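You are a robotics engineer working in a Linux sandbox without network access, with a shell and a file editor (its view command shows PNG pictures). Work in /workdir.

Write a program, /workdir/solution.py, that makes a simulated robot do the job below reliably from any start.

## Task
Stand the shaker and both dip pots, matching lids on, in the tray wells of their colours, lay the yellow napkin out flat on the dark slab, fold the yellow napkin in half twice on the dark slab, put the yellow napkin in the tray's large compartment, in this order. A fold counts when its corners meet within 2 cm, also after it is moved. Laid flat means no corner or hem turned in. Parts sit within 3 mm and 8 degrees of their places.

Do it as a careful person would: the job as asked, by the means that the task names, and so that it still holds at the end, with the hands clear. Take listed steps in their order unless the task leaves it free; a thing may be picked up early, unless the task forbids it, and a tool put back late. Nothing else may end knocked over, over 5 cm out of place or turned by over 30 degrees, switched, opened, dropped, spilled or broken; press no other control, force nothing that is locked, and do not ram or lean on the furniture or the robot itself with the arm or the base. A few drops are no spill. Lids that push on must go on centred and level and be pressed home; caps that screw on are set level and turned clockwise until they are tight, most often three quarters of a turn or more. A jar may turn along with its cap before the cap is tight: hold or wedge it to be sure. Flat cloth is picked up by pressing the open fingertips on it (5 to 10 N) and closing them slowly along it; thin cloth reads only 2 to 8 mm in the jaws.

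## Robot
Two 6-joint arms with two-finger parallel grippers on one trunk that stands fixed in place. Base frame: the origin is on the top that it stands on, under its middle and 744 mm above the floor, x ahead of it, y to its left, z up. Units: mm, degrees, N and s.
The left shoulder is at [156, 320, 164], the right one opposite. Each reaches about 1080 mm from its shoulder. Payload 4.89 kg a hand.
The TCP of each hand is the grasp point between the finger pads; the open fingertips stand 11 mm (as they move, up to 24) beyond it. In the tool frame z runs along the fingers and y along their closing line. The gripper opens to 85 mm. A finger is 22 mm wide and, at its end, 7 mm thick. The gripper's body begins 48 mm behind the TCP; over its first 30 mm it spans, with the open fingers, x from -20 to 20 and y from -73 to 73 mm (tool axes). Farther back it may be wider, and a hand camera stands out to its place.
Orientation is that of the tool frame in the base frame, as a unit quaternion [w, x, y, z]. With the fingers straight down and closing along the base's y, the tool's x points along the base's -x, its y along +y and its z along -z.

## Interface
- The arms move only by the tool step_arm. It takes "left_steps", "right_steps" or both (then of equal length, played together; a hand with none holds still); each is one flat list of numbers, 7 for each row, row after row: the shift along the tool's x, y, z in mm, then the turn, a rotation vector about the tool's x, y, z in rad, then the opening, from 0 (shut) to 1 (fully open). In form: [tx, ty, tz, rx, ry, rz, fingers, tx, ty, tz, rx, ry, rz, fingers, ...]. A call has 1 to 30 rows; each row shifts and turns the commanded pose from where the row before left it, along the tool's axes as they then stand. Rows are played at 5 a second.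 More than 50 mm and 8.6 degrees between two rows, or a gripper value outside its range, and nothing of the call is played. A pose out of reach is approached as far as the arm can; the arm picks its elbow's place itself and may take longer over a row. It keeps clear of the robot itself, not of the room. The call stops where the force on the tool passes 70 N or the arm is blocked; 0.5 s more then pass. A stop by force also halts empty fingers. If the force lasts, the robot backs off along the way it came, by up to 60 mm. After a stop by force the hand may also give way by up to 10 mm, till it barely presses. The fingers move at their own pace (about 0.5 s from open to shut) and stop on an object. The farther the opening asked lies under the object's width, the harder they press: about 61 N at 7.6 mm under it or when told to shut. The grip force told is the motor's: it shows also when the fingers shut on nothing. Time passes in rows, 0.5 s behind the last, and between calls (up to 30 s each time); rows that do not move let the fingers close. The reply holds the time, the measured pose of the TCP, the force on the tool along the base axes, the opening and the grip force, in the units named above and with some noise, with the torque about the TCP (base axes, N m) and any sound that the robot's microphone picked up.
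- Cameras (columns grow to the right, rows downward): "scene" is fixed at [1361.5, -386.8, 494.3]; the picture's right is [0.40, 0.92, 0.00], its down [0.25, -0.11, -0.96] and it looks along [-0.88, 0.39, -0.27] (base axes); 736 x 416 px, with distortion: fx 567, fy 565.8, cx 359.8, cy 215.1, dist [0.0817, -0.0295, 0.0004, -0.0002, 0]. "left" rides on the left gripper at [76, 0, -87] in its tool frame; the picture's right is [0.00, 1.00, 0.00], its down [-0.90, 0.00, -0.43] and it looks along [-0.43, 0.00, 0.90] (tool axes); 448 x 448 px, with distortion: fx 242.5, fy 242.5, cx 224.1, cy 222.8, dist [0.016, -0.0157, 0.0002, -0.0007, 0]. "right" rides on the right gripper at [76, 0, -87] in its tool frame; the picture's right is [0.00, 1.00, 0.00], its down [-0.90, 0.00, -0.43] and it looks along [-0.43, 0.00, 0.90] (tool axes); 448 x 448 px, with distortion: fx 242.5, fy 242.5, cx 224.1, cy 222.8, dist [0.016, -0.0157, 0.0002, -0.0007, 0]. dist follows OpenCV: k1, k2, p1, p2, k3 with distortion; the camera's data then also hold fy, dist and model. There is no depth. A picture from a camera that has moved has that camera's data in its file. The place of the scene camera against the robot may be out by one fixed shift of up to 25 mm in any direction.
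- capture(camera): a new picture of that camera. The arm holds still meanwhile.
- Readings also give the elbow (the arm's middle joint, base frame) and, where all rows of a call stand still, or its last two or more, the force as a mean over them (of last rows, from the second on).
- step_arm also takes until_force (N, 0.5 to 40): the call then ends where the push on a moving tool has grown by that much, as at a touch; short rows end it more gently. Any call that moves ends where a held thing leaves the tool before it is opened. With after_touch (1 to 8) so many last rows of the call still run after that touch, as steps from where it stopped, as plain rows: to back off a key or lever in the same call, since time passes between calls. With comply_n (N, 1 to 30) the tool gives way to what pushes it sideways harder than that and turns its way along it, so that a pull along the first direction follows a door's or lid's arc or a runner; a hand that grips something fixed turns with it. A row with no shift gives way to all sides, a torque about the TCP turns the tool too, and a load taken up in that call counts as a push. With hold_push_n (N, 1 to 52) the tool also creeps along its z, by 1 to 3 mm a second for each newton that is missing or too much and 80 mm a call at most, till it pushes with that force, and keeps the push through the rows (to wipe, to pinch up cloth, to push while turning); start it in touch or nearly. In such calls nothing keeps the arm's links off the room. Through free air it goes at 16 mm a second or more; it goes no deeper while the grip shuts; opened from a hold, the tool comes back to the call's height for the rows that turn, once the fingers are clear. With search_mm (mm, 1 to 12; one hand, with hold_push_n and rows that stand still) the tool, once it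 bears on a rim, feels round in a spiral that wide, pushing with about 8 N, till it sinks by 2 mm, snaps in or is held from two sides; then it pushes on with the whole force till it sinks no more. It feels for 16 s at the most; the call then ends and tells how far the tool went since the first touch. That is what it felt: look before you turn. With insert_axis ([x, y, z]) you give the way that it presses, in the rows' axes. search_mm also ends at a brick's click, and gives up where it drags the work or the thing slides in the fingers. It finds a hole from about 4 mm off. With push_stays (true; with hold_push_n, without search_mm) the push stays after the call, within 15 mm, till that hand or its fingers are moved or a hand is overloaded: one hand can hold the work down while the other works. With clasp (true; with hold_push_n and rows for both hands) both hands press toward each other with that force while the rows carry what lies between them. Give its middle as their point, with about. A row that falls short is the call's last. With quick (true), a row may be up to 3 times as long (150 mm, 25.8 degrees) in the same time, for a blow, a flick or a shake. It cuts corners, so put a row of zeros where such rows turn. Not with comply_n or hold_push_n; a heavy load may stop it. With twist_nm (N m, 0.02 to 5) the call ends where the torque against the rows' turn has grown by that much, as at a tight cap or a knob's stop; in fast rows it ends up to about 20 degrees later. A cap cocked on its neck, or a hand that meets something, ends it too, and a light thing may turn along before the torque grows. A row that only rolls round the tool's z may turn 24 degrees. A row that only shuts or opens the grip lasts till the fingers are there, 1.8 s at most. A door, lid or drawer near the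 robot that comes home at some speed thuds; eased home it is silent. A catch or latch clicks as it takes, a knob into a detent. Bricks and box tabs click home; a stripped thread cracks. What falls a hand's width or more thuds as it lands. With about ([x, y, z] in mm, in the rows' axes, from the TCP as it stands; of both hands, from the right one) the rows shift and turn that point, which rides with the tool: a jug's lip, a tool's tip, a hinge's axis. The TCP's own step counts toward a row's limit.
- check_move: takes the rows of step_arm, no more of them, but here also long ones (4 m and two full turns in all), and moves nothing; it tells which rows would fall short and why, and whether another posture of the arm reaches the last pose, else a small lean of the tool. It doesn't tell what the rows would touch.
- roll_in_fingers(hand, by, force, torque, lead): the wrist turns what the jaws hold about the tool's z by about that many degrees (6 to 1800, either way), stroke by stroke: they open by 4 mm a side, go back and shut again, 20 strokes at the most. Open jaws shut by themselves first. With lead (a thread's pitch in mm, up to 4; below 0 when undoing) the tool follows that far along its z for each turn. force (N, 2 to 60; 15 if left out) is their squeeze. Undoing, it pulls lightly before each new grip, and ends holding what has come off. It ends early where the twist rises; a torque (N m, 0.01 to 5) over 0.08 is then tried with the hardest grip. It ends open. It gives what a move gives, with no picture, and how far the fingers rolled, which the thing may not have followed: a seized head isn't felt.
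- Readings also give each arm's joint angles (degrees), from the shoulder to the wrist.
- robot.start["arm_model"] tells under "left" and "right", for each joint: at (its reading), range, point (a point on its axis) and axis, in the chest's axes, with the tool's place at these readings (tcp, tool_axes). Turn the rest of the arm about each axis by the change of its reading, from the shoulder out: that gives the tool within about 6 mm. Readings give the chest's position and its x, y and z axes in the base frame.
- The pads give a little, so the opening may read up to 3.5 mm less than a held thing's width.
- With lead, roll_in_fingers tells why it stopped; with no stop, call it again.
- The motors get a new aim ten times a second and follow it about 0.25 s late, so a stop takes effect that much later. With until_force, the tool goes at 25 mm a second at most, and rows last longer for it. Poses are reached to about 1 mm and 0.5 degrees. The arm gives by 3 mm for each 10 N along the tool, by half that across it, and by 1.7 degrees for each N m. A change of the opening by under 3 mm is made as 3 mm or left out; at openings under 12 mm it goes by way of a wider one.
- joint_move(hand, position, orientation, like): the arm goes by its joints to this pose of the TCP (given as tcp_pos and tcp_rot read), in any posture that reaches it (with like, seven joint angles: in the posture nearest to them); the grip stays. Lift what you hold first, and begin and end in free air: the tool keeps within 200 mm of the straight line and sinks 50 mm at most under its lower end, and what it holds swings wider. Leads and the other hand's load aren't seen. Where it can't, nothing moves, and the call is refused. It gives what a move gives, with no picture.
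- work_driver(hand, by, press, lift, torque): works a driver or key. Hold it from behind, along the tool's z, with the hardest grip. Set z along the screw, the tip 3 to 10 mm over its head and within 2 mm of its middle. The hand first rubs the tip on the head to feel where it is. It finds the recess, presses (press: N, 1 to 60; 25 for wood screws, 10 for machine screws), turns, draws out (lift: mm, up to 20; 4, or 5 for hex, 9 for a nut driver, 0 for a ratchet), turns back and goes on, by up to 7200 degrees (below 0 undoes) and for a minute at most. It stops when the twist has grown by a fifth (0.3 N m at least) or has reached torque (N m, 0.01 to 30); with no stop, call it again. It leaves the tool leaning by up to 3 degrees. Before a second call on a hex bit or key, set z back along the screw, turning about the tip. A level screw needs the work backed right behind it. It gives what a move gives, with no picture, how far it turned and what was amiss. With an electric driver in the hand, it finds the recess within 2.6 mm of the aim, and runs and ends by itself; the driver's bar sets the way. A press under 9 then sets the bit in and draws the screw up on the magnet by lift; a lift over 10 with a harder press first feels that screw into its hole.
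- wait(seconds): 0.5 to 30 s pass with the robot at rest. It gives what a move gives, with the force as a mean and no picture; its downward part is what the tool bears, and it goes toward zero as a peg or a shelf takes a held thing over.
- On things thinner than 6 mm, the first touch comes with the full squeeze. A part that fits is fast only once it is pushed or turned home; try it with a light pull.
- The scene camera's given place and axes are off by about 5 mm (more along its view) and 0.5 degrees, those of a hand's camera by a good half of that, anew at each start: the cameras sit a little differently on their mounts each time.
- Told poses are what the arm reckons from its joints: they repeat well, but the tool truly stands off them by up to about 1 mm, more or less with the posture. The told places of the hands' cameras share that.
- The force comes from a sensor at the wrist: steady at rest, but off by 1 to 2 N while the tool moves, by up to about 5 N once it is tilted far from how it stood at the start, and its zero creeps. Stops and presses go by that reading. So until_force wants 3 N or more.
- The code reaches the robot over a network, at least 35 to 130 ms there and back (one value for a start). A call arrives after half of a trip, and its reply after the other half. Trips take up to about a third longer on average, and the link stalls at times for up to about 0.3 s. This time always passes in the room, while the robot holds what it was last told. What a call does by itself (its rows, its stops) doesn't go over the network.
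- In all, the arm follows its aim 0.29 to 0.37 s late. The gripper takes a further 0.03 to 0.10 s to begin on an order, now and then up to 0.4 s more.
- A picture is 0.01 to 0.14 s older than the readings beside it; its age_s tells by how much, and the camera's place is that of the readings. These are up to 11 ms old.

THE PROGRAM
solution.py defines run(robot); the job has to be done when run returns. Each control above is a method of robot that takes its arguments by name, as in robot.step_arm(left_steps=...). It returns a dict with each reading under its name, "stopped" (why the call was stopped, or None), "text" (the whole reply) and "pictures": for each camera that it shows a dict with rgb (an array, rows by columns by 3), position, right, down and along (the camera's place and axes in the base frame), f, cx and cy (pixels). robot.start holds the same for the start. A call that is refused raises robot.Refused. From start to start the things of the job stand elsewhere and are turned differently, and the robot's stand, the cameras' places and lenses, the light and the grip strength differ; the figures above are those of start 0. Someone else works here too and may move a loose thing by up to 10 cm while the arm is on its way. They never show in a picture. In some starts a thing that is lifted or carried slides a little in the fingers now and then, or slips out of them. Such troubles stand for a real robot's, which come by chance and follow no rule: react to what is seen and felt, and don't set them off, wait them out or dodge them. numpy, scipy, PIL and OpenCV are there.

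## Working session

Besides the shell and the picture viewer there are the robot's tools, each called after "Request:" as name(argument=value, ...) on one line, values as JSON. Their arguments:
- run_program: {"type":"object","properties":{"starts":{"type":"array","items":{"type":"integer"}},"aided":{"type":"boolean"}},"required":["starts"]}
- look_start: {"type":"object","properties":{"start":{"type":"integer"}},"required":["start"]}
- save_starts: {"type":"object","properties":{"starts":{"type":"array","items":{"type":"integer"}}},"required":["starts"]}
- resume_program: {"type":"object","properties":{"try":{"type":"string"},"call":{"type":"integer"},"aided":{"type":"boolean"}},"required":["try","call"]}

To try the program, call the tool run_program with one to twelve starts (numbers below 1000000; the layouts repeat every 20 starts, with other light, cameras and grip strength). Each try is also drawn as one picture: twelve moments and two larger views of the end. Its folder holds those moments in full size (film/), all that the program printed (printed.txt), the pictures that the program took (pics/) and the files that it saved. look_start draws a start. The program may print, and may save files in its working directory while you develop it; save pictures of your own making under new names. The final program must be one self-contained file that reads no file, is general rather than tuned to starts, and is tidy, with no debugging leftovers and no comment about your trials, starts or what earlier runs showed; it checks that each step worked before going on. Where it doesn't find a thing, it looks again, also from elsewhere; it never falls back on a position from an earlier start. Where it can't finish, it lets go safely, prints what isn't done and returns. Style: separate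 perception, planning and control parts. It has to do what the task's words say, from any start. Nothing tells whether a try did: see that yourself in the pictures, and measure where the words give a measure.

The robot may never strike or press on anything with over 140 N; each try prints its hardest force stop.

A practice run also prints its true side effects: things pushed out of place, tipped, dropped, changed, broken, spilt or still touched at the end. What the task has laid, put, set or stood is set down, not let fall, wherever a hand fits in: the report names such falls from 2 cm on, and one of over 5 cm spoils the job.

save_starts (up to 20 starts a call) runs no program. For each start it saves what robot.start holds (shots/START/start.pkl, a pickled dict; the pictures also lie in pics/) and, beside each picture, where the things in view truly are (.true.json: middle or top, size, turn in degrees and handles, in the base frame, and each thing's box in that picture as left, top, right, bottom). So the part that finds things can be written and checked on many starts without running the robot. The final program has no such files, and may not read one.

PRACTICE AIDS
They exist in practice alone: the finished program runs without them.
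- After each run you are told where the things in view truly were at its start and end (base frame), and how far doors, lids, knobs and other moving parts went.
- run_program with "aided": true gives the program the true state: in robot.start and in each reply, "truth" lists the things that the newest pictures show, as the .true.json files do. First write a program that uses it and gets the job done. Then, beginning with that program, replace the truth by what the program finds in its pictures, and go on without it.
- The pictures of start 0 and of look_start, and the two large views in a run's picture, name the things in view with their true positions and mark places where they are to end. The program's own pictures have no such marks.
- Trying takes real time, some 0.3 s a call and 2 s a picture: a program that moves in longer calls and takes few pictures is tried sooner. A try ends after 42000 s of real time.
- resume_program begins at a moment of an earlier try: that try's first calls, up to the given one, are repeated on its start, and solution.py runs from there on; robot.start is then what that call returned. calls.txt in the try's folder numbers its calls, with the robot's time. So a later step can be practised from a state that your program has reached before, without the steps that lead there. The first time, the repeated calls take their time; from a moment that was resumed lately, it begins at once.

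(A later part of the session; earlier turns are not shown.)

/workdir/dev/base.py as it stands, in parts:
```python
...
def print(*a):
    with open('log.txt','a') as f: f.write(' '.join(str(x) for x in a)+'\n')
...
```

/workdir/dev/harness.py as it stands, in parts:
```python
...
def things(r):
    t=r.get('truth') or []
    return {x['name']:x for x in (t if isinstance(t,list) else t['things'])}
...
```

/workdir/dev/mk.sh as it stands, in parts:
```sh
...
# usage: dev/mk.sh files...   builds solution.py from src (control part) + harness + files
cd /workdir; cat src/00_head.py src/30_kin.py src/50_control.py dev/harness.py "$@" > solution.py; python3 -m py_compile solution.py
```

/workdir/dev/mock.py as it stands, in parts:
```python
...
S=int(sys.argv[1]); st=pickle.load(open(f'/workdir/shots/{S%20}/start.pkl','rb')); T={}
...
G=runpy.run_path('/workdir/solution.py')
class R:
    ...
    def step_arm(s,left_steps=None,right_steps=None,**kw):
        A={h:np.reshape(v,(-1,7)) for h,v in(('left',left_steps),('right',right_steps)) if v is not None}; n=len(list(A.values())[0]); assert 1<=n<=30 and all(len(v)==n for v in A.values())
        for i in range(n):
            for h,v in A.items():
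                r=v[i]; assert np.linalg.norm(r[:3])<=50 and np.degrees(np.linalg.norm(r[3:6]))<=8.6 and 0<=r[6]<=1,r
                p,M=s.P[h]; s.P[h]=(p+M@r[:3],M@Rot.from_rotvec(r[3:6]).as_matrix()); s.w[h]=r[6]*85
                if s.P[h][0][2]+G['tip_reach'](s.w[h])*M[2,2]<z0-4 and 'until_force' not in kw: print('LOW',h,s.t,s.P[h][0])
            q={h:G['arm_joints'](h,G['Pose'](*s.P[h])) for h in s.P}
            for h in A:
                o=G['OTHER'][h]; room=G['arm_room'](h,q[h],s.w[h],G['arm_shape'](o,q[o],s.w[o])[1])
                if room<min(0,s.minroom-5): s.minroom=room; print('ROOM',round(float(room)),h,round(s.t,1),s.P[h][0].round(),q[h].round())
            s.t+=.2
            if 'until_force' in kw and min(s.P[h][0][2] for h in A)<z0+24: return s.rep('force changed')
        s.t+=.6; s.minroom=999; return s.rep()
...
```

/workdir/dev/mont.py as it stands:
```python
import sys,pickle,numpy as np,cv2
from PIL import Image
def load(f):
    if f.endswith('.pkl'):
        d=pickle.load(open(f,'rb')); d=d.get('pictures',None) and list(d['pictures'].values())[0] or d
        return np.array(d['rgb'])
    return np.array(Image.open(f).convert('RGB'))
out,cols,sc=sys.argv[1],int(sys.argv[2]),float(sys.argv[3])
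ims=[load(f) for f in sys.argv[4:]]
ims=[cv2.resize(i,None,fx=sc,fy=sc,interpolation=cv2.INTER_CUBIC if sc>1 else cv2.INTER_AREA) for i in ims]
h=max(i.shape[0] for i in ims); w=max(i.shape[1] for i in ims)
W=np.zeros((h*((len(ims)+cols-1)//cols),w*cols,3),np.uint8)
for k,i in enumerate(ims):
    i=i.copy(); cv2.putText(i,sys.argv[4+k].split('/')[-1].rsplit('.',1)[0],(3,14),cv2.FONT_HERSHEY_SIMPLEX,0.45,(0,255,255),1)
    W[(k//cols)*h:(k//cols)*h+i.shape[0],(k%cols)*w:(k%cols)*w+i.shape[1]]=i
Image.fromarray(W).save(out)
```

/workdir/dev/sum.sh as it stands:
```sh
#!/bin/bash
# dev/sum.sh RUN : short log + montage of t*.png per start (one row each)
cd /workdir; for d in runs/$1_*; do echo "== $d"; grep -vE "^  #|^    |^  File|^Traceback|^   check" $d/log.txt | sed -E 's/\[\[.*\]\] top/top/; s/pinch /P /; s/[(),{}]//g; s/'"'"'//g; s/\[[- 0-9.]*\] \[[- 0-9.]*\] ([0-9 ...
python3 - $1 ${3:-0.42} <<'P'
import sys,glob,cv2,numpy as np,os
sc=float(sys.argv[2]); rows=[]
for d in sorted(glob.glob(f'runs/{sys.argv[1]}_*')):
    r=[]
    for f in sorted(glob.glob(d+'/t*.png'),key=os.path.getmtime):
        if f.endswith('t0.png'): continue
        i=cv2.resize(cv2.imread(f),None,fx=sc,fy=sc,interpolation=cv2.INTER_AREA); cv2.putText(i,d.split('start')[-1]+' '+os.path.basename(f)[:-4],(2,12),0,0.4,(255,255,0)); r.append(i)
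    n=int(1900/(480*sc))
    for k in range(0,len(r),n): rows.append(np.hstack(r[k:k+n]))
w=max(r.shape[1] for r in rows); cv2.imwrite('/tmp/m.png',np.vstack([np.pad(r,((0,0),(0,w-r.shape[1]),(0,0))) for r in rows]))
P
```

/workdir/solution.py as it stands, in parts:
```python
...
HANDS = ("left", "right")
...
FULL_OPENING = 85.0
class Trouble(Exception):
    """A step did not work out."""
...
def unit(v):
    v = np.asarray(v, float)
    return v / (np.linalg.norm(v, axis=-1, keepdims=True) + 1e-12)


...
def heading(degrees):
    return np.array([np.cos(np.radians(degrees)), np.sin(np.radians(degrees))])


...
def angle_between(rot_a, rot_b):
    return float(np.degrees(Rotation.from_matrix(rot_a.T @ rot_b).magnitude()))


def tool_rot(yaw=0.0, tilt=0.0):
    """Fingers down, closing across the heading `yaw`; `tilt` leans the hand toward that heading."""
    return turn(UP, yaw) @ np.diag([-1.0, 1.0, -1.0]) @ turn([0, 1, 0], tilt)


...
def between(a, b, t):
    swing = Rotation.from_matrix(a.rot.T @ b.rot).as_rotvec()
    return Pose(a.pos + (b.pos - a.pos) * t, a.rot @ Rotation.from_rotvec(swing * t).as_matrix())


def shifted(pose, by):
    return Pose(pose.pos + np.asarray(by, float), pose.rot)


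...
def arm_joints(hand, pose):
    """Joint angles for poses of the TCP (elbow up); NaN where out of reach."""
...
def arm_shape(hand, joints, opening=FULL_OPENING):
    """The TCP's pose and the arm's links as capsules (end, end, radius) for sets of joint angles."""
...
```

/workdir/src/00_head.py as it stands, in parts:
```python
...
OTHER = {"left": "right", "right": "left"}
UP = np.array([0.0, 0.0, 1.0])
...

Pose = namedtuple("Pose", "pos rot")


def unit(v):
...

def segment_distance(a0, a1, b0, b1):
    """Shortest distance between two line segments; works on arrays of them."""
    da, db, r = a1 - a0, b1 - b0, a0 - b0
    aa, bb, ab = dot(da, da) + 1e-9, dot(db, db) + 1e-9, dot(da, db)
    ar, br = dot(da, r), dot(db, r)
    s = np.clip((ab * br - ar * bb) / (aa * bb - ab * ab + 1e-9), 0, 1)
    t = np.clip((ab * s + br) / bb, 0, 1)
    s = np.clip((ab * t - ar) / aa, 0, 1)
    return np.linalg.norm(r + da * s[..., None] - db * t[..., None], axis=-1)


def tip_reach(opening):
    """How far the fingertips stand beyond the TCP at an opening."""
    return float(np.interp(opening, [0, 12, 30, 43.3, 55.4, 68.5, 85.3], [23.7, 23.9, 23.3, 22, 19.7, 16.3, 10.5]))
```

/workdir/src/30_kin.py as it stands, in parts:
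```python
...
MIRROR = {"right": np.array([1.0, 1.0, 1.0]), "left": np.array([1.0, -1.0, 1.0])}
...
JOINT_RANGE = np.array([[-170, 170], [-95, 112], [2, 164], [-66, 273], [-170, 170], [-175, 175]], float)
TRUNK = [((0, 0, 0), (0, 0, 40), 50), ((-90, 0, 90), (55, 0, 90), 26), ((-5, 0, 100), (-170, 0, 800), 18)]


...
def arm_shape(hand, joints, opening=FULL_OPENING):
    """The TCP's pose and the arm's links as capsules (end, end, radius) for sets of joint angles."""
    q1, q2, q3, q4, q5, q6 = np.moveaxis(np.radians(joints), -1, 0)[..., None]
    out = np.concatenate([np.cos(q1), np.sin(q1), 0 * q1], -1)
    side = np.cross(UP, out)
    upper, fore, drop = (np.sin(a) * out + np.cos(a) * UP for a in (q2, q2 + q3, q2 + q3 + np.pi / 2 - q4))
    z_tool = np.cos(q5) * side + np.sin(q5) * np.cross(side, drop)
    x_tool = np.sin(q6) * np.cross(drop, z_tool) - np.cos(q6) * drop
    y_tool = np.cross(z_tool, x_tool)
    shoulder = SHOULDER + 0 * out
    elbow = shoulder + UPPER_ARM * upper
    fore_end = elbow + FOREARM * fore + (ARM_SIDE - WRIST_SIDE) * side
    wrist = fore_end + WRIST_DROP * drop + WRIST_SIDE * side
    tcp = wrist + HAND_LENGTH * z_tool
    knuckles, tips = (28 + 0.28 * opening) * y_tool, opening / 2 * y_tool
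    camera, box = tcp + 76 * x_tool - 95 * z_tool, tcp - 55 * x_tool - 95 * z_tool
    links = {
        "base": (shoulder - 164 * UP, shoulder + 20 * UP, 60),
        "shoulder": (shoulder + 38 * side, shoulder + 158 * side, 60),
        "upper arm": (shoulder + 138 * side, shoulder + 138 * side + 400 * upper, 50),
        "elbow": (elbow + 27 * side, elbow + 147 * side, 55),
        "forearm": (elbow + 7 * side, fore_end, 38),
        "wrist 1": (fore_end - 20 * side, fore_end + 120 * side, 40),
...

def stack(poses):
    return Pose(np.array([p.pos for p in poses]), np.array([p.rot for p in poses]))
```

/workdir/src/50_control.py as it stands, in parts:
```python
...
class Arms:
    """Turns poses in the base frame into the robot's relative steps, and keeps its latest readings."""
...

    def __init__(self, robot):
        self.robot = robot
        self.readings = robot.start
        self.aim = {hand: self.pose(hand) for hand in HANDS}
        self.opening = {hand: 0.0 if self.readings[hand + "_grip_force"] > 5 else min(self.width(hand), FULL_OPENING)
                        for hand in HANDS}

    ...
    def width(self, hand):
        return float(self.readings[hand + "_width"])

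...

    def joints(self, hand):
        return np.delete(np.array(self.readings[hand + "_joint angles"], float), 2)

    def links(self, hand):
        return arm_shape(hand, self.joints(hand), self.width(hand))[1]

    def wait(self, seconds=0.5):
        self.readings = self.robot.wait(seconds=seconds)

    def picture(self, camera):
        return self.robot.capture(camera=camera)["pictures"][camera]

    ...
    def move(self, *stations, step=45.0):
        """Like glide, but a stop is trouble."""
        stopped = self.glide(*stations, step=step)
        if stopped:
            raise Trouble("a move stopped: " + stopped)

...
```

```bash
cd /workdir && dev/sum.sh "01[67]" 2500 0.8
```

```text
== runs/016_start5
t0 top 7.0 open 0.97 |sides [326. 330. 328. 324.]|P t5 [l 1.7 62.5 r 1.9 24.2] [4.9 2.6] [1.4 1.2]|taut 299 311 True 1.7 1.9|lean [35 35]|lean [35 25]|t5 top 7.0 open 0.5 |dist 1 0: 11 3 2: 4|P t6right 14 38 5 [r 1.9 17.9] [4.7] [1.6]|t6_0 top 9.0 open 0.5 |P t6right 14 50 9 [r 2.4 62.7] [8.5] [2.1]|t6_1 top 24.0 open 0.46 |P t6right 4 38 6 [r 1.7 16.6] [5.1] [2.1]|t6_2 top 23.0 open 0.47 |P t6right 8 60 8 [r 2.9 10.6] [7.5] [2.0]|P closed side [l 2.9 19.2] [11.9] [1.2]|taut 145 152 True 2.9 2.9|lean [35 35]|lean [35 35]|t6 top 22.0 open 0.28 |dist 1 0: 35 2 0: 33 2 1: 4 3 0: 16 3 1: 21 3 2: 19|P t744 -5 5 [l 2.4 62.4] [8.5] [2.0]|lean [35]|lean [35]|t7 top 27.0 open 0.27 |dist 1 0: 20 2 0: 21 2 1: 3 3 0: 19 3 1: 37 3 2: 37|P t860 -8 5 [l 2.4 10.3] [4.9] [2.3]|lean [35]|lean [35]|t8 top 35.0 open 0.26 |dist 1 0: 3 2 0: 10 2 1: 12 3 0: 40 3 1: 37 3 2: 38|real 668|

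== runs/017_start78
t0 top 8.0 open 0.96 |sides [323. 322. 305. 319.]|P t5 [l 1.9 27.1 r 1.9 18.0] [1.7 0.8] [1.2 1.1]|taut 292 305 True 1.9 1.9|lean [35 35]|lean [35 25]|t5 top 8.0 open 0.52 |dist 1 0: 30 3 2: 41|P t6right 14 50 9 [r 1.9 8.5] [10.7] [2.0]|t6_0 top 7.0 open 0.51 |P t6right 4 38 6 [r 1.5 66.7] [5.2] [1.4]|t6_1 top 7.0 open 0.51 |P t6right 8 60 8 [r 1.9 67.3] [6.5] [1.9]|t6_2 top 15.0 open 0.5 |P t6right 14 38 5 [r 1.9 66.7] [5.5] [1.9]|t6_3 top 14.0 open 0.49 |<run_path>.Trouble: no two layers||real 321|
```

View /tmp/m.png

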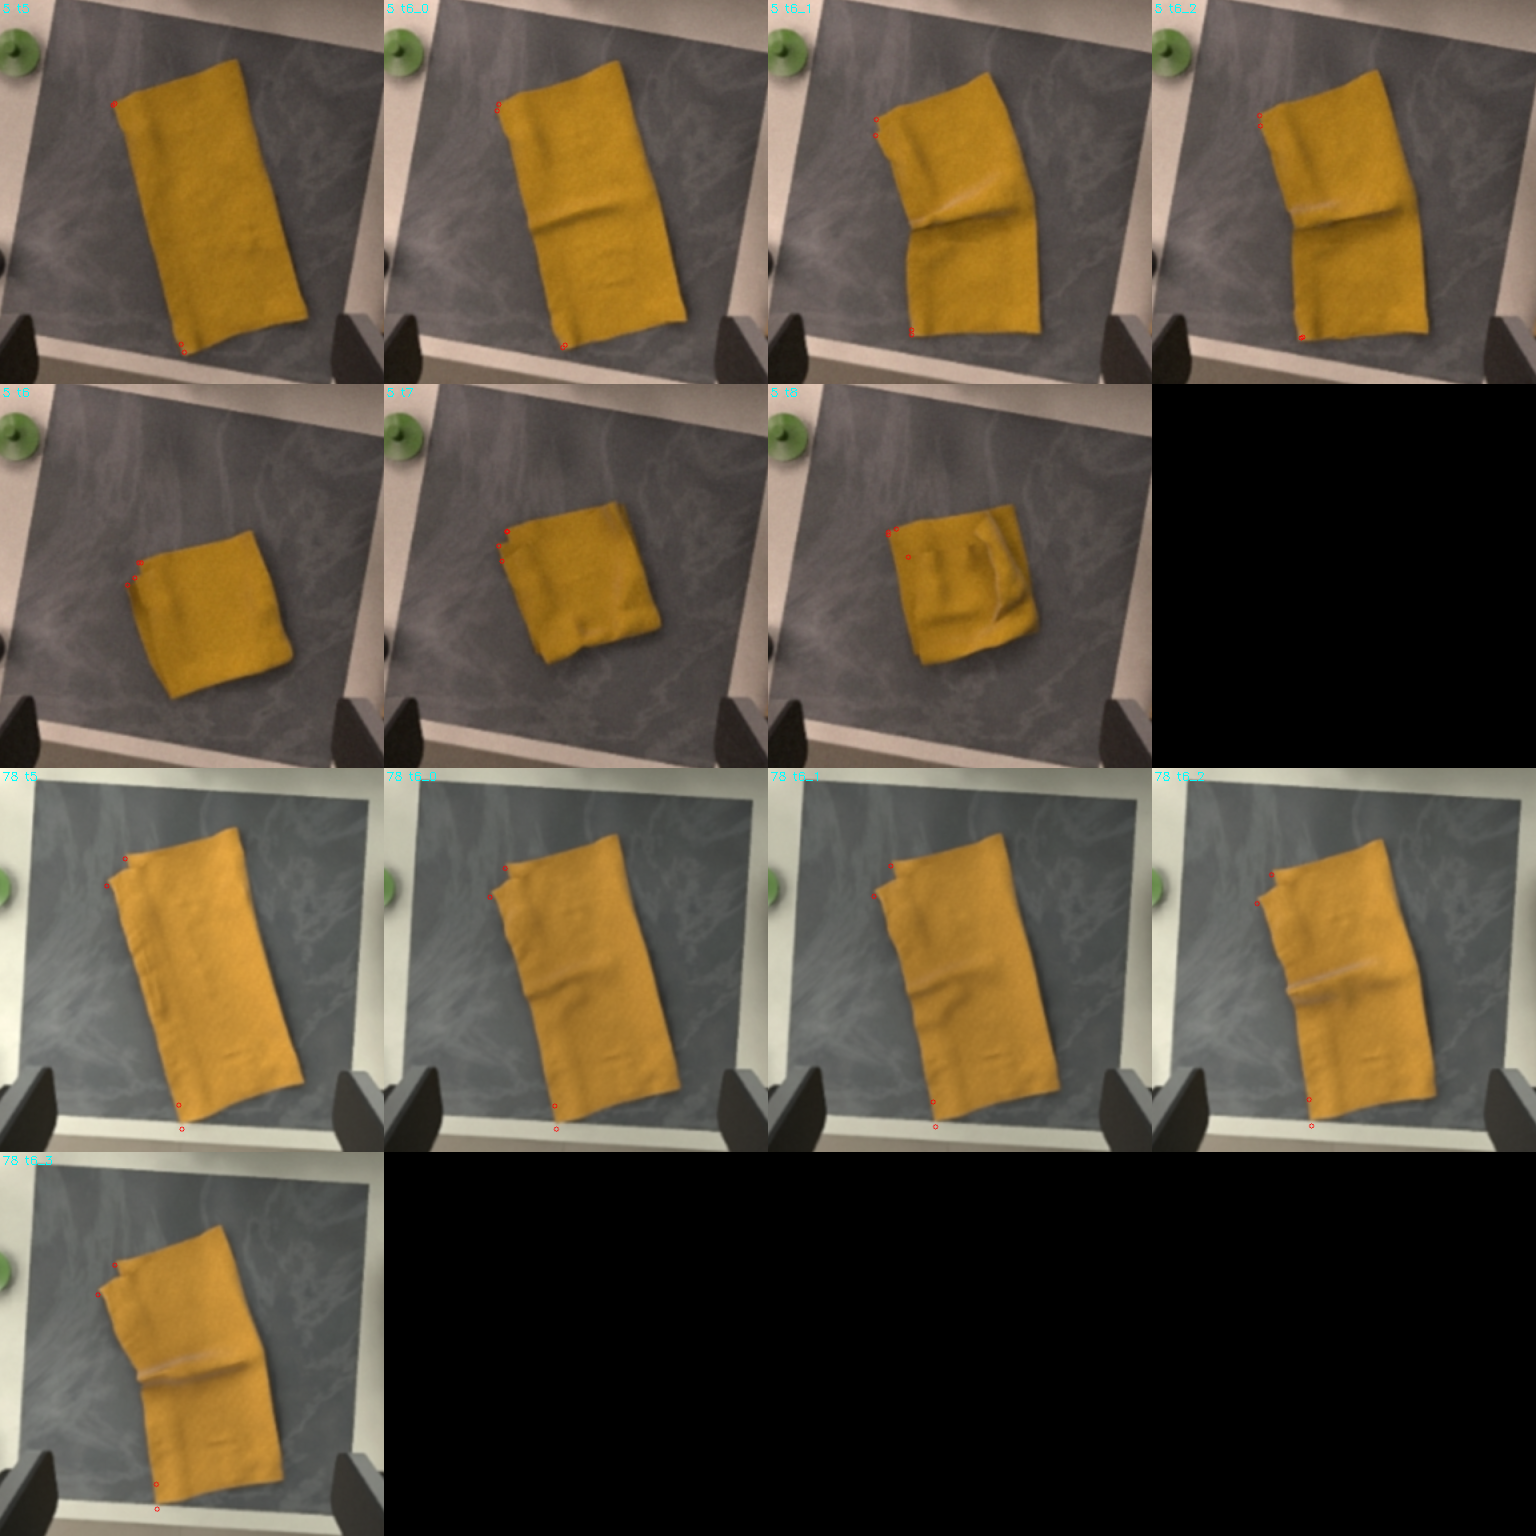

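```bash
cd /workdir && grep -h "^t0\|^t5" runs/016_start5/log.txt runs/017_start78/log.txt runs/015_start53/log.txt; grep -B12 -A3 "pinch t5" runs/017_start78/log.txt | cut -c1-200; python3 dev/mont.py /tmp/m.png 3 1.3 runs/016_start5/t0.png runs/017_start78/t0.png runs/015_start53/t0.png
```

```text
t0 [[487.0, 172.0, -4.0], [176.0, 152.0, -5.0], [185.0, -159.0, -6.0], [508.0, -146.0, -4.0]] top 7.0 open 0.97 {}
t5 [[518.0, -4.0, -3.0], [508.0, -8.0, -6.0], [207.0, -91.0, -6.0], [209.0, -93.0, -3.0]] top 7.0 open 0.5 {}
t0 [[500.0, 175.0, -9.0], [178.0, 154.0, -8.0], [191.0, -164.0, 0.0], [502.0, -132.0, -9.0]] top 8.0 open 0.96 {}
t5 [[529.0, -1.0, -9.0], [499.0, -5.0, -9.0], [191.0, -72.0, -7.0], [225.0, -95.0, -4.0]] top 8.0 open 0.52 {}
t0 [[456.0, 174.0, -1.0], [141.0, 131.0, -1.0], [177.0, -185.0, -1.0], [489.0, -135.0, -1.0]] top 11.0 open 0.96 {}
  #1 t93.9 step L [420.4, 400.2, 299.5] F[0.1, -0.4, -0.3] w85.1 g0 R [378.3, 11.5, 380.5] F[-0.8, -0.1, -0.8] w85.1 g0  
  #2 t94.7 step L [420.5, 400.2, 299.5] F[0.6, -0.5, -0.3] w85.1 g0 R [378.3, 11.6, 379.3] F[-0.6, 0.2, -1.1] w85.1 g0  
  #3 cap001 right
t0 [[500.0, 175.0, -9.0], [178.0, 154.0, -8.0], [191.0, -164.0, 0.0], [502.0, -132.0, -9.0]] top 8.0 open 0.96 {}
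sides [323. 322. 305. 319.]
  #4 t98.5 step L [336.9, 149.2, 134.8] F[0.4, 0.3, 0.1] w85.1 g0 R [334.4, -144.7, 135.6] F[-0.8, 0.7, 0.0] w85.1 g0  
  #5 t100.1 step L [337.5, 148.9, 20.2] F[0.5, -0.2, 0.0] w38.5 g0 R [333.8, -143.8, 21.0] F[-1.0, -0.2, -0.1] w38.5 g0  
  #6 t101.6 step L [337.6, 149.0, 14.6] F[0.1, -0.1, 1.0] w38.5 g0 stopped in row 4 (left hand): the force on the tool changed by as much as was asked; the commanded pose now li 
  #7 t103.1 step R [334.3, -143.3, 14.6] F[-1.1, 0.5, 1.2] w38.5 g0 stopped in row 5 (right hand): the force on the tool changed by as much as was asked; the commanded pose now l 
  #8 t105.4 step L [337.1, 148.9, 16.5] F[0.2, -0.7, 1.7] w1.9 g27 R [334.0, -143.4, 15.8] F[0.6, 0.9, 0.8] w1.9 g18  
  #9 t106.2 step L [337.0, 149.1, 26.1] F[0.2, 0.0, -0.2] w1.9 g27 R [333.7, -143.6, 25.3] F[-0.5, -0.4, -1.4] w1.9 g18  
pinch t5 [('l', 1.9, 27.1), ('r', 1.9, 18.0)] [1.7, 0.8] [1.2, 1.1]
  #10 t108.6 step L [337.3, 149.0, 194.9] F[0.3, -0.2, -0.5] w1.9 g27 R [334.7, -143.1, 194.2] F[-0.9, 0.6, -0.6] w1.9 g18  
  #11 t110.3 step L [337.6, 155.0, 194.5] F[0.5, -2.5, -0.2] w1.9 g27 R [334.4, -149.8, 193.5] F[0.0, 3.1, -0.2] w1.9 g18 stopped in row 6 (right hand): the force on the tool changed by as much as was
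taut 292 305 True [ 0.5 -2.5 -0.2] [ 0.   3.1 -0.2] 1.9 1.9
```

View /tmp/m.png

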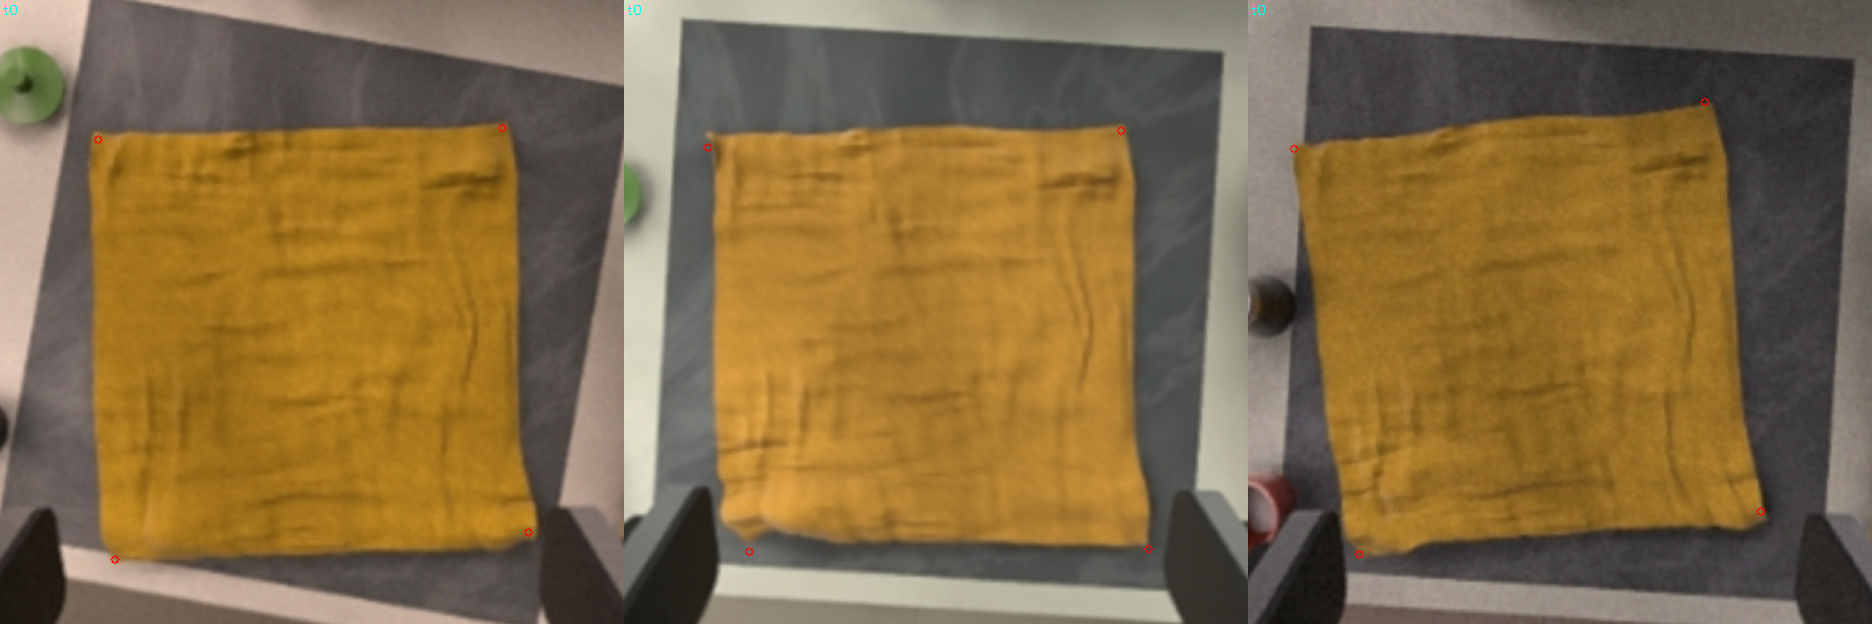

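```bash
cd /workdir
python3 dev/mont.py /tmp/m.png 4 0.62 $(for i in 1 2 3 4 5 6 7 8 9 10 11 12 13 14 15 16 17 18 19 0; do echo shots/$i/pics/000_scene.png; done)
```

```text
(no output)
```

View /tmp/m.png

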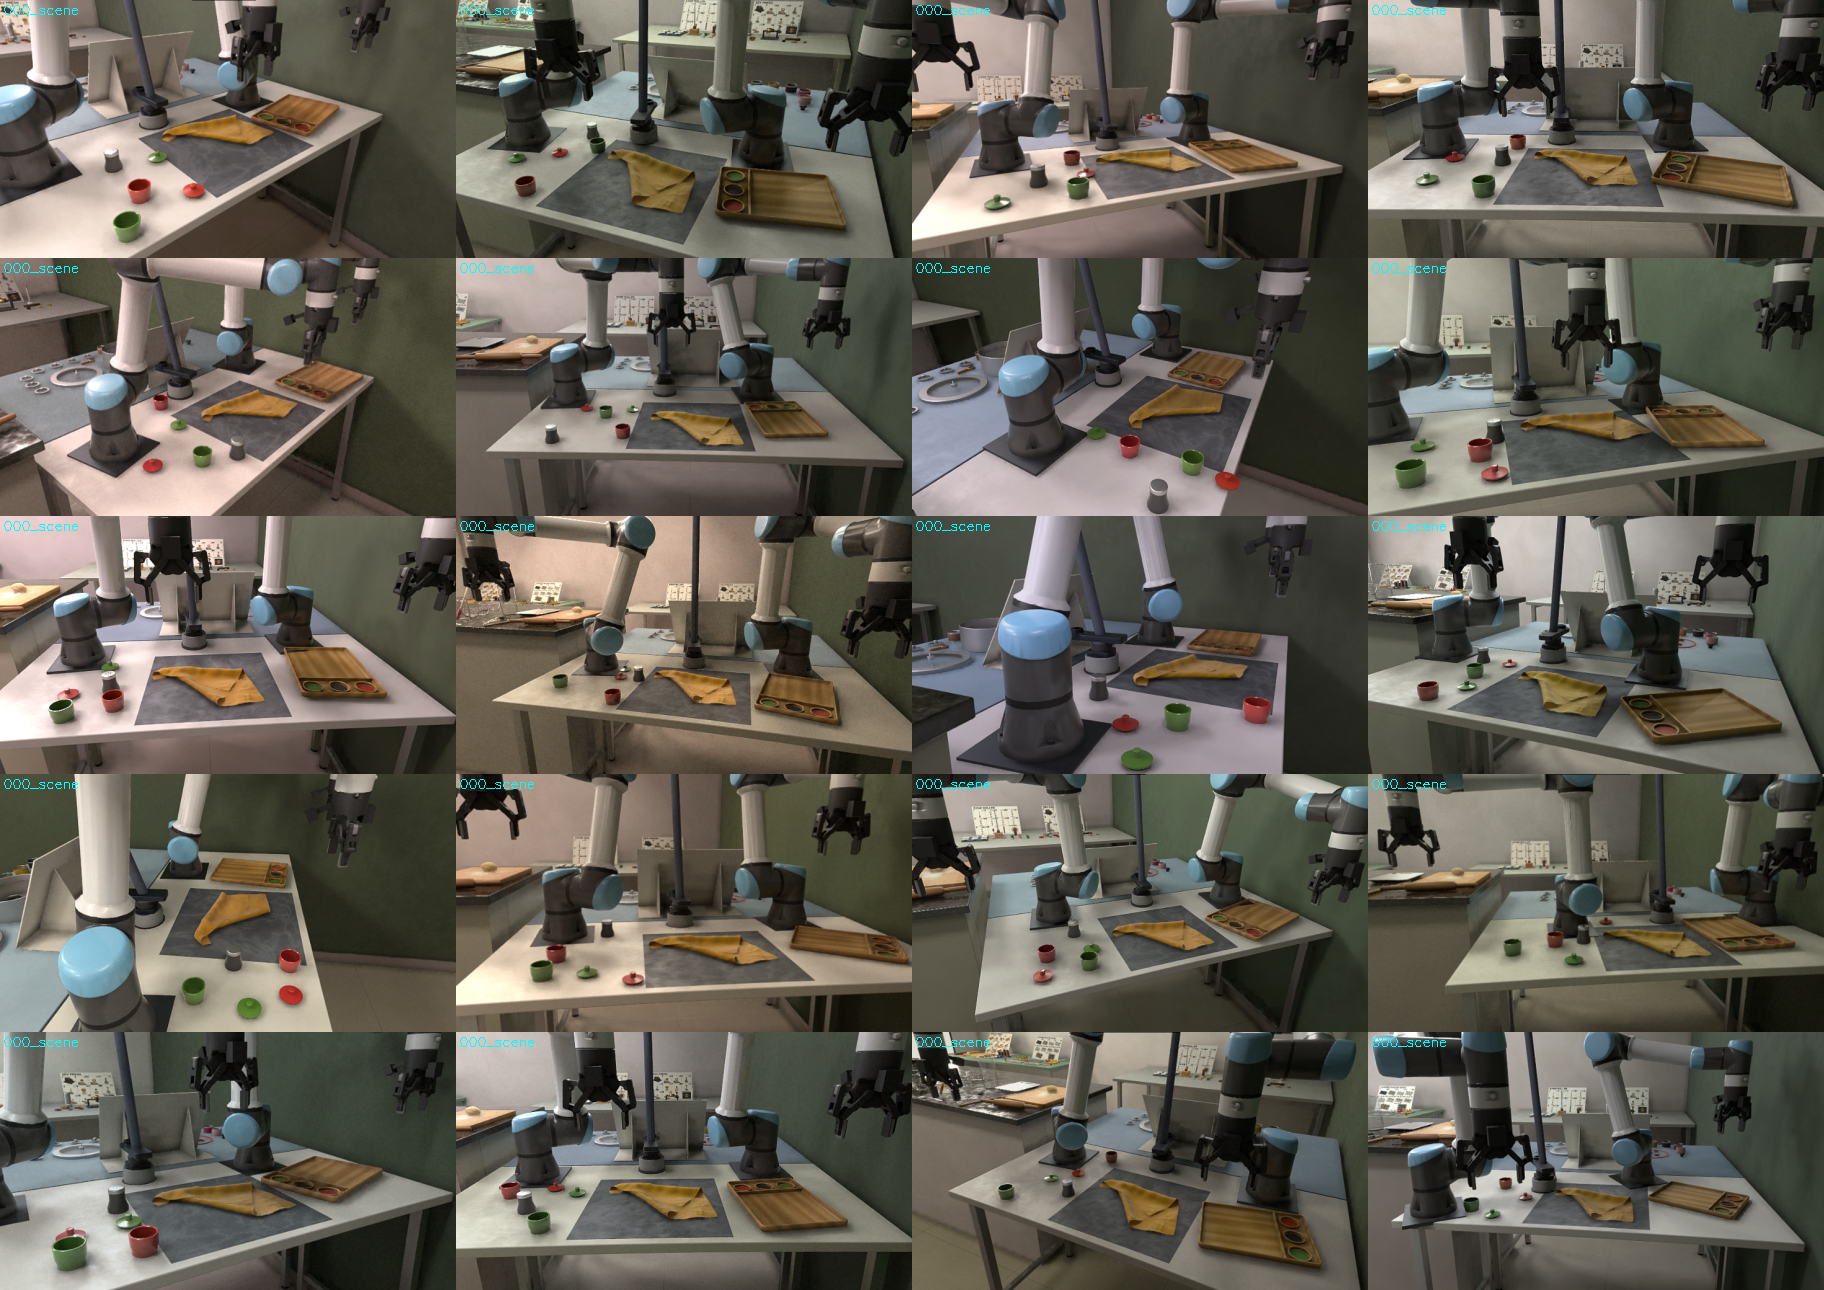

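```bash
cd /workdir && mkdir -p dev/old && cp src/*.py dev/old/ && python3 - <<'P'
s=open('src/30_kin.py').read()
s=s.replace('''TRUNK = [((0, 0, 0), (0, 0, 40), 50), ((-90, 0, 90), (55, 0, 90), 26), ((-5, 0, 100), (-170, 0, 800), 18)]
''','''CAMERA_MOUNT = np.array([76.0, 0.0, -87.0])
TRUNK = capsules([((0, 0, 0), (0, 0, 40), 50), ((-90, 0, 90), (55, 0, 90), 26), ((-5, 0, 100), (-170, 0, 800), 18)])
STAND, MOVING, ARM, WRIST, HAND, FINGERS = np.s_[:3], np.s_[2:], np.s_[:8], np.s_[5:8], np.s_[8:], np.s_[12:]
''')
i=s.index('    knuckles, tips ='); 
s=s[:i]+'''    knuckle, tip = (28 + 0.28 * opening) * y_tool, (opening / 2 + 2) * y_tool
    camera, box = tcp + 76 * x_tool - 95 * z_tool, tcp - 55 * x_tool - 95 * z_tool
    tips = tcp + (tip_reach(opening) - 11) * z_tool
    links = capsules([
        (shoulder - 164 * UP, shoulder + 20 * UP, 60),
        (shoulder + 38 * side, shoulder + 158 * side, 60),
        (shoulder + 138 * side, shoulder + 138 * side + 400 * upper, 50),
        (elbow + 27 * side, elbow + 147 * side, 55),
        (elbow + 7 * side, fore_end, 38),
        (fore_end - 20 * side, fore_end + 120 * side, 40),
        (wrist - 110 * drop, wrist + 10 * drop, 40),
        (wrist - 20 * z_tool, tcp - 142 * z_tool, 40),
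        (tcp - 142 * z_tool, tcp - 110 * z_tool, 38),
        (camera, camera, 28),
        (box, box, 25),
        (tcp - 55 * z_tool - knuckle, tcp - 55 * z_tool + knuckle, 22),
        (tips + tip, tcp - 35 * z_tool + tip + 12 * y_tool, 12),
        (tips - tip, tcp - 35 * z_tool - tip - 12 * y_tool, 12)])
    mirror = MIRROR[hand]
    x_tool, z_tool = x_tool * mirror, z_tool * mirror
    pose = Pose(tcp * mirror, np.stack([x_tool, np.cross(z_tool, x_tool), z_tool], -1))
    return pose, Capsules(links.starts * mirror, links.ends * mirror, links.radii)


def own_room(joints, links):
    """How much room (mm) postures leave to the arm itself, the trunk and the joints' ends; below 0 there is none."""
    return np.min([gap(part(links, WRIST), part(links, STAND)) - 38, gap(part(links, HAND), part(links, STAND)) - 24,
                   gap(part(links, np.s_[2:12]), TRUNK) - 14, gap(part(links, FINGERS), TRUNK) - 6,
                   4 * np.minimum(joints - JOINT_RANGE[:, 0], JOINT_RANGE[:, 1] - joints).min(-1) - 12,
                   4 * (joints[..., 2] - 16), 4 * (65 - abs(joints[..., 4] - 90))], axis=0)


def mutual_room(links, other_links):
    """How much room the two arms leave to each other."""
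    return np.min([gap(part(links, ARM), other_links) - 15, gap(links, part(other_links, ARM)) - 15,
                   gap(part(links, HAND), part(other_links, HAND)) - 4], axis=0)
'''
s=s.replace('''"""The TCP's pose and the arm's links as capsules (end, end, radius) for sets of joint angles."""''','''"""The TCP's pose and the arm's links, from its base to the fingers, for sets of joint angles."""''')
open('src/30_kin.py','w').write(s)

s=open('src/00_head.py').read()
s=s.replace('''Pose = namedtuple("Pose", "pos rot")
''','''Pose = namedtuple("Pose", "pos rot")
Capsules = namedtuple("Capsules", "starts ends radii")
''')
s=s.replace('''def tip_reach''','''def capsules(items):
    """Capsules from a list of (end, end, radius); the ends may be arrays of places."""
    starts, ends, radii = zip(*items)
    return Capsules(np.stack(starts, -2).astype(float), np.stack(ends, -2).astype(float), np.array(radii, float))


def part(shapes, which):
    return Capsules(shapes.starts[..., which, :], shapes.ends[..., which, :], shapes.radii[which])


def gap(a, b):
    """Smallest gap between two sets of capsules."""
    distances = segment_distance(a.starts[..., :, None, :], a.ends[..., :, None, :],
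                                 b.starts[..., None, :, :], b.ends[..., None, :, :])
    return (distances - a.radii[:, None] - b.radii).min((-2, -1))


def tip_reach''')
s=s.replace('''def segment_distance''','''def stack(poses):
    return Pose(np.array([pose.pos for pose in poses]), np.array([pose.rot for pose in poses]))


def segment_distance''')
open('src/00_head.py','w').write(s)
P
cat > dev/lay.py <<'E'
import json,pickle,numpy as np
def layout(s):
    T={}
    for c in('scene','left','right'): T.update({t['name']:t for t in json.load(open(f'/workdir/shots/{s%20}/pics/000_{c}.true.json'))['things']})
    return T,pickle.load(open(f'/workdir/shots/{s%20}/start.pkl','rb'))
if __name__=='__main__':
    for s in range(20):
        T,st=layout(s); f=lambda n:'%d,%d'%tuple(T[n].get('centre',T[n].get('top'))[:2]) if n in T else '-'
        print(s,'slab',f('dark slab'),T.get('dark slab',{}).get('yaw'),'tray',f('bamboo tasting tray'),T['bamboo tasting tray']['yaw'],T['bamboo tasting tray']['size'][1],'|',*[f(n) for n in('pepper shaker','salsa pot','salsa pot lid','guacamole pot','guacamole pot lid')])
E
python3 dev/lay.py
```

```text
0 slab 222,125 -122.0 tray 371,497 -59.0 314.0 | -87,60 -82,-144 80,-99 105,-299 194,-242
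1 slab 284,98 -92.0 tray 312,471 -170.0 326.0 | 187,-247 359,-258 431,-149 449,-337 229,-128
2 slab 269,64 -101.0 tray 295,448 180.0 311.0 | 18,-190 378,-238 160,-249 115,-133 216,-370
3 slab 300,54 -93.0 tray 333,426 80.0 352.0 | 313,-323 157,-191 303,-176 440,-232 411,-432
4 slab 307,65 -96.0 tray 379,457 152.0 342.0 | 221,-188 67,-159 173,-348 434,-200 344,-374
5 slab 318,6 -100.0 tray 463,421 165.0 342.0 | 407,-252 7,-131 219,-428 333,-335 149,-209
6 slab 340,89 -96.0 tray 334,441 90.0 307.0 | 453,-391 436,-158 182,-325 258,-238 206,-137
7 slab 324,-70 -88.0 tray 310,314 177.0 322.0 | 450,-438 309,-326 560,-299 473,-299 182,-310
8 slab 298,112 -92.0 tray 325,463 74.0 331.0 | 242,-121 343,-161 449,-137 418,-297 231,-295
9 slab 313,25 -96.0 tray 323,432 -102.0 340.0 | 313,-288 409,-265 321,-407 431,-389 156,-314
10 slab 268,3 -99.0 tray 306,363 -110.0 313.0 | 197,-217 396,-259 184,-294 274,-501 94,-301
11 slab - None tray 334,465 174.0 320.0 | 76,-198 438,-195 189,-321 287,-283 249,-433
12 slab 312,144 -92.0 tray 336,546 -148.0 325.0 | 114,-239 465,-173 124,-119 268,-163 370,-119
13 slab 303,20 -93.0 tray 364,396 -101.0 327.0 | 298,-211 449,-210 438,-312 206,-325 338,-356
14 slab 331,31 -96.0 tray 340,462 -35.0 308.0 | 95,-279 297,-421 479,-225 411,-441 418,-335
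15 slab 302,-7 -84.0 tray 295,412 -156.0 339.0 | 245,-348 394,-447 495,-461 476,-316 375,-297
16 slab 261,-138 -93.0 tray 216,193 -89.0 347.0 | 208,-389 224,-494 -4,-259 274,-637 379,-445
17 slab 324,117 -93.0 tray 309,522 -163.0 353.0 | 215,-125 453,-132 322,-253 422,-266 316,-126
18 slab 318,12 -93.0 tray 356,391 94.0 326.0 | 342,-363 229,-448 183,-323 460,-287 235,-241
19 slab 306,-3 -96.0 tray 315,385 7.0 314.0 | 335,-255 20,-229 188,-298 429,-447 265,-375
```

```bash
cd /workdir && cat > src/40_plan.py <<'E'


class Planner:
    """Chooses postures and paths that keep clear of the robot, the table, the wall and the things."""

    TRAVEL_HEIGHT = 125.0
    SIGHT = unit([-0.3, 0.0, 1.0])  # a line of sight in the tool's axes that passes well clear of the fingers

    def __init__(self, site):
        self.site = site
        self.random = np.random.default_rng(0)

    def room(self, hand, joints, opening=FULL_OPENING, other=None, travelling=False, things=None):
        """Room (mm) of postures to everything known, and to the other arm if its joint angles are given."""
        links = arm_shape(hand, np.nan_to_num(joints), opening)[1]
        moving = part(links, MOVING)
        lows = np.minimum(moving.starts[..., 2], moving.ends[..., 2]) - moving.radii - self.site.level
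        rooms = [own_room(joints, links),
                 lows[..., 1:].min(-1) - self.TRAVEL_HEIGHT if travelling else 2 * (lows[..., :-2].min(-1) - 22)]
        if self.site.wall is not None:
            normal, distance = self.site.wall
            rooms.append(distance - 15 - (np.maximum(moving.starts @ normal, moving.ends @ normal) + moving.radii).max(-1))
        if other is not None:
            rooms.append(mutual_room(links, arm_shape(OTHER[hand], np.nan_to_num(other), opening)[1]))
        if things is not None:
            rooms.append(2 * gap(moving, things))
        return np.nan_to_num(np.min(np.broadcast_arrays(*rooms), axis=0), nan=-999.0)

    @staticmethod
    def effort(start, goal):
        return np.linalg.norm((goal - start) * [1, 1, 1, 0.6, 0.6, 0.4], axis=-1)

    def route(self, hand, start, goal, other):
        """Postures that lead from start to goal, straight or by way of others; None if there is no way."""
        least = min(self.room(hand, np.array([start, goal]), other=other, travelling=True).min() - 2, 5)

        def clear(a, b):
            steps = np.linspace(a, b, int(abs(b - a).max() / 2.5) + 2)
            return self.room(hand, steps, other=other, travelling=True).min() >= least

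        if clear(start, goal):
            return [start, goal]
        spread = self.random.uniform(0.3, 1.5, (600, 1)) * [25, 20, 30, 20, 10, 50]
        ways = start + self.random.uniform(0, 1, (600, 6)) * (goal - start) + self.random.normal(0, spread)
        places = arm_shape(hand, ways)[0].pos
        ways = ways[(self.room(hand, ways, other=other, travelling=True) > 10)
                    & (places[:, 0] > 0) & (abs(places[:, 1]) < 780) & (places[:, 2] < 650)]
        ways = ways[np.argsort(self.effort(start, ways) + self.effort(ways, goal))][:120]
        firsts, lasts = [], []
        for way in ways:
            first, last = clear(start, way), clear(way, goal)
            if first and last:
                return [start, way, goal]
            firsts += [way] * int(first)
            lasts += [way] * int(last)
        return next(([start, a, b, goal] for a, b in itertools.product(firsts[:15], lasts[:15]) if clear(a, b)), None)

    def rests(self, hand, joints):
        """Raised postures in which an arm can wait."""
        rests = np.array([[swing, lift, bend, lift + bend, 90, joints[5]] for swing in range(-115, 21, 15)
                          for lift, bend in ((-15, 100), (0, 80), (15, 50))], float)
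        return rests[self.room(hand, rests, travelling=True) > 5]

    def best_rest(self, hand, joints, work):
        """Where an arm waits while the other takes the postures `work`, and the room that this leaves."""
        rests = np.vstack([joints, self.rests(hand, joints)])
        rooms = mutual_room(arm_shape(hand, rests[:, None])[1], arm_shape(OTHER[hand], work)[1]).min(-1)
        best = np.argmax(np.minimum(rooms, 90) - 0.1 * self.effort(joints, rests))
        return rests[best], rooms[best]

    def view_pose(self, hand, target, distance, joints, yaws=range(0, 360, 20), tilts=(17,)):
        """The handiest pose from which a hand's camera sees a place, with no part of its arm or the trunk between."""
        rots = np.array([tool_rot(yaw, tilt) for tilt in tilts for yaw in yaws])
        lenses = target - distance * rots @ self.SIGHT
        poses = Pose(lenses - rots @ CAMERA_MOUNT, rots)
        postures = arm_joints(hand, poses)
        sight = capsules([(lenses, target + 0 * lenses, 25)])
        arm = part(arm_shape(hand, np.nan_to_num(postures))[1], ARM)
        rooms = np.min([self.room(hand, postures, travelling=True), gap(sight, arm), gap(sight, TRUNK)], axis=0)
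        if rooms.max() < 3:
            return None
        worth = np.minimum(rooms, 25) - 0.15 * self.effort(joints, np.nan_to_num(postures))
        best = np.argmax(np.where(rooms < 3, -np.inf, worth - 30 * (np.arange(len(rots)) // len(yaws))))
        return Pose(poses.pos[best], rots[best])
E
python3 - <<'P'
s=open('/workdir/src/50_control.py').read()
s=s.replace('''    def links(self, hand):
        return arm_shape(hand, self.joints(hand), self.width(hand))[1]

''','')
s=s.replace('''    def __init__(self, robot):
        self.robot = robot
''','''    def __init__(self, robot, planner):
        self.robot = robot
        self.planner = planner
''')
s=s.replace('''    def joints(self, hand):
        return np.delete(np.array(self.readings[hand + "_joint angles"], float), 2)
''','''    def joints(self, hand):
        reckoned = arm_joints(hand, self.aim[hand])
        return np.delete(self.readings[hand + "_joint angles"], 2) if np.isnan(reckoned).any() else reckoned
''')
s=s.rstrip('\n')+'''

    def rise(self, *hands):
        """Lifts hands straight up to the height for travel."""
        top = self.planner.site.level + self.planner.TRAVEL_HEIGHT + 30
        low = {hand: shifted(self.aim[hand], (top - self.aim[hand].pos[2]) * UP)
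               for hand in hands if self.aim[hand].pos[2] < top - 20}
        if low:
            self.move(low)

    def _swing(self, hand, goal):
        """Takes an arm to a posture by a clear way. Returns whether there was one."""
        if abs(goal - self.joints(hand)).max() < 0.05:
            return True
        route = self.planner.route(hand, self.joints(hand), goal, self.joints(OTHER[hand]))
        if route is None:
            return False
        fine = np.vstack([np.linspace(a, b, int(abs(b - a).max() * 3) + 2) for a, b in zip(route, route[1:])])
        poses, path = [Pose(*pose) for pose in zip(*arm_shape(hand, fine)[0])], [self.aim[hand]]
        for pose, following in zip(poses, poses[1:]):
            if np.linalg.norm(following.pos - path[-1].pos) > 47 or angle_between(following.rot, path[-1].rot) > 7.9:
                path.append(pose)
        self.move(*[{hand: pose} for pose in path[1:] + poses[-1:]], step=49)
        return True

    def make_way(self, hand, poses):
        """Moves the other arm out of the way of poses that this hand is to take."""
        other = OTHER[hand]
        work = arm_joints(hand, stack(poses))
        work = np.vstack([np.linspace(self.joints(hand), work[0], 6), work])
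        self.rise(*HANDS)
        self._swing(other, self.planner.best_rest(other, self.joints(other), work)[0])

    def travel(self, hand, pose, then=()):
        """Takes a hand to a raised pose, and sees that the other arm leaves room for the poses that come then."""
        self.make_way(hand, [pose, *then])
        if not self._swing(hand, arm_joints(hand, pose)):
            raise Trouble("no clear way for the %s arm" % hand)
'''
open('/workdir/src/50_control.py','w').write(s)
s=open('/workdir/dev/mock.py').read()
s=s.replace("""room=G['arm_room'](h,q[h],s.w[h],G['arm_shape'](o,q[o],s.w[o])[1])""","""L=G['arm_shape'](h,q[h],s.w[h])[1]; room=np.nan_to_num(min(G['own_room'](q[h],L),G['mutual_room'](L,G['arm_shape'](o,q[o],s.w[o])[1]),WD-(np.maximum(L.starts@WN,L.ends@WN)+L.radii)[2:].max()),nan=-999)""")
s=s.replace("G=runpy","sl=T.get('dark slab',{'top':[316,68,z0],'yaw':-94,'name':'dark slab'}); T['dark slab']=sl; st['truth']=list(T.values()); WN=-np.array([np.cos(np.radians(sl['yaw'])),np.sin(np.radians(sl['yaw'])),0]); WD=WN@sl['top']+635\nG=runpy")
open('/workdir/dev/mock.py','w').write(s)
P
cat > dev/mk.sh <<'E'
#!/bin/bash
# usage: dev/mk.sh files...   builds solution.py from src (all but 90_run) + harness + files
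cd /workdir; cat $(ls src/*.py | grep -v 90_) dev/harness.py "$@" > solution.py; python3 -m py_compile solution.py
E
cat > src/10_view.py <<'E'


# ======================================================================================
# Perception
# ======================================================================================

class Site:
    """What is known of the table and the things on it."""

    def __init__(self):
        self.level = 0.0
        self.wall = None
E
cat > dev/e20.py <<'E'
def main(robot):
    site=Site(); pl=Planner(site); a=Arms(robot,pl); T=robot.truth
    def look(h,t,d,tag,**kw):
        p=pl.view_pose(h,np.array(t,float),d,a.joints(h),**kw)
        if p is None: print('no view',tag,h); return False
        a.travel(h,p); a.picture(h); print('tag',robot.npic,tag); return True
    site.wall=(np.array([0,1.,0]),max(520,a.aim['left'].pos[1]+95))
    look('right',[320,-40,0],520,'first')
    sl=T['dark slab']; S=np.array(sl['top']); n=-np.append(heading(sl['yaw']),0); site.wall=(n,n@S+635); site.level=S[2]
    for y,d,t in((-90,400,17),(20,430,40),(90,400,17),(170,330,5)): look('right',S,d,'cal',yaws=[y,y-20,y+20],tilts=(t,17))
    look('right',[380,-420,0],500,'survey',tilts=(17,35)); look('right',[60,-170,0],480,'survey',tilts=(17,35,0))
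    for nme in('pepper shaker','salsa pot','salsa pot lid','guacamole pot','guacamole pot lid'):
        if nme in T: look('right',T[nme]['centre'],235,nme,tilts=(17,35,0)) or look('left',T[nme]['centre'],235,nme,tilts=(17,35,0))
    for y,d,t in((0,500,17),(90,400,17),(-20,430,40),(-90,400,17),(-170,330,5)): look('left',S,d,'cal',yaws=[y,y-20,y+20],tilts=(t,17))
    tr=T['bamboo tasting tray']; c=np.array(tr['centre']); look('left',c,480,'tray',tilts=(17,35,0)); 
    w=c+unit((c-T["tray's large compartment"]['top'])*[1,1,0])*0.37*tr['size'][1]
    look('left',c,330,'tray',tilts=(17,35,0))
    look('left',w,250,'wells',tilts=(17,35,0)); look('right',w,250,'wells',tilts=(17,35,0))
E
dev/mk.sh dev/e20.py; for s in 0 2 7 16 11 12; do python3 dev/mock.py $s; grep -h "no view\|real" /tmp/mock/000_start$s/log.txt; done
```

```text
EXC 
  File "/workdir/solution.py", line 497, in look
    a.travel(h,p); a.picture(h); print('tag',robot.npic,tag); return True
    ~~~~~~~~^^^^^
  File "/workdir/solution.py", line 454, in travel
    raise Trouble("no clear way for the %s arm" % hand)
<run_path>.Trouble: no clear way for the right arm

mock done 0 23
real 1
mock done 2 52
real 1
mock done 7 55
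real 1
mock done 16 68
real 1
mock done 11 53
real 1
mock done 12 56
real 1
```

```bash
cd /workdir && python3 - <<'P'
s=open('dev/e20.py').read()
s=s.replace("        a.travel(h,p); a.picture(h)","        try: a.travel(h,p)\n        except Trouble as e: print('TROUBLE',tag,e); return False\n        a.picture(h)")
open('dev/e20.py','w').write(s)
P
dev/mk.sh dev/e20.py; for s in $(seq 0 19); do python3 dev/mock.py $s | tr '\n' ' '; grep -h "no view\|TROUBLE" /tmp/mock/000_start$s/log.txt; done
```

```text
mock done 0 58 TROUBLE pepper shaker no clear way for the right arm
no view wells right
mock done 1 53 mock done 2 52 mock done 3 53 mock done 4 52 mock done 5 55 mock done 6 54 mock done 7 55 mock done 8 51 mock done 9 52 mock done 10 53 mock done 11 53 mock done 12 56 mock done 13 51 mock done 14 48 no view wells right
mock done 15 55 mock done 16 68 mock done 17 50 mock done 18 52 mock done 19 54 
```

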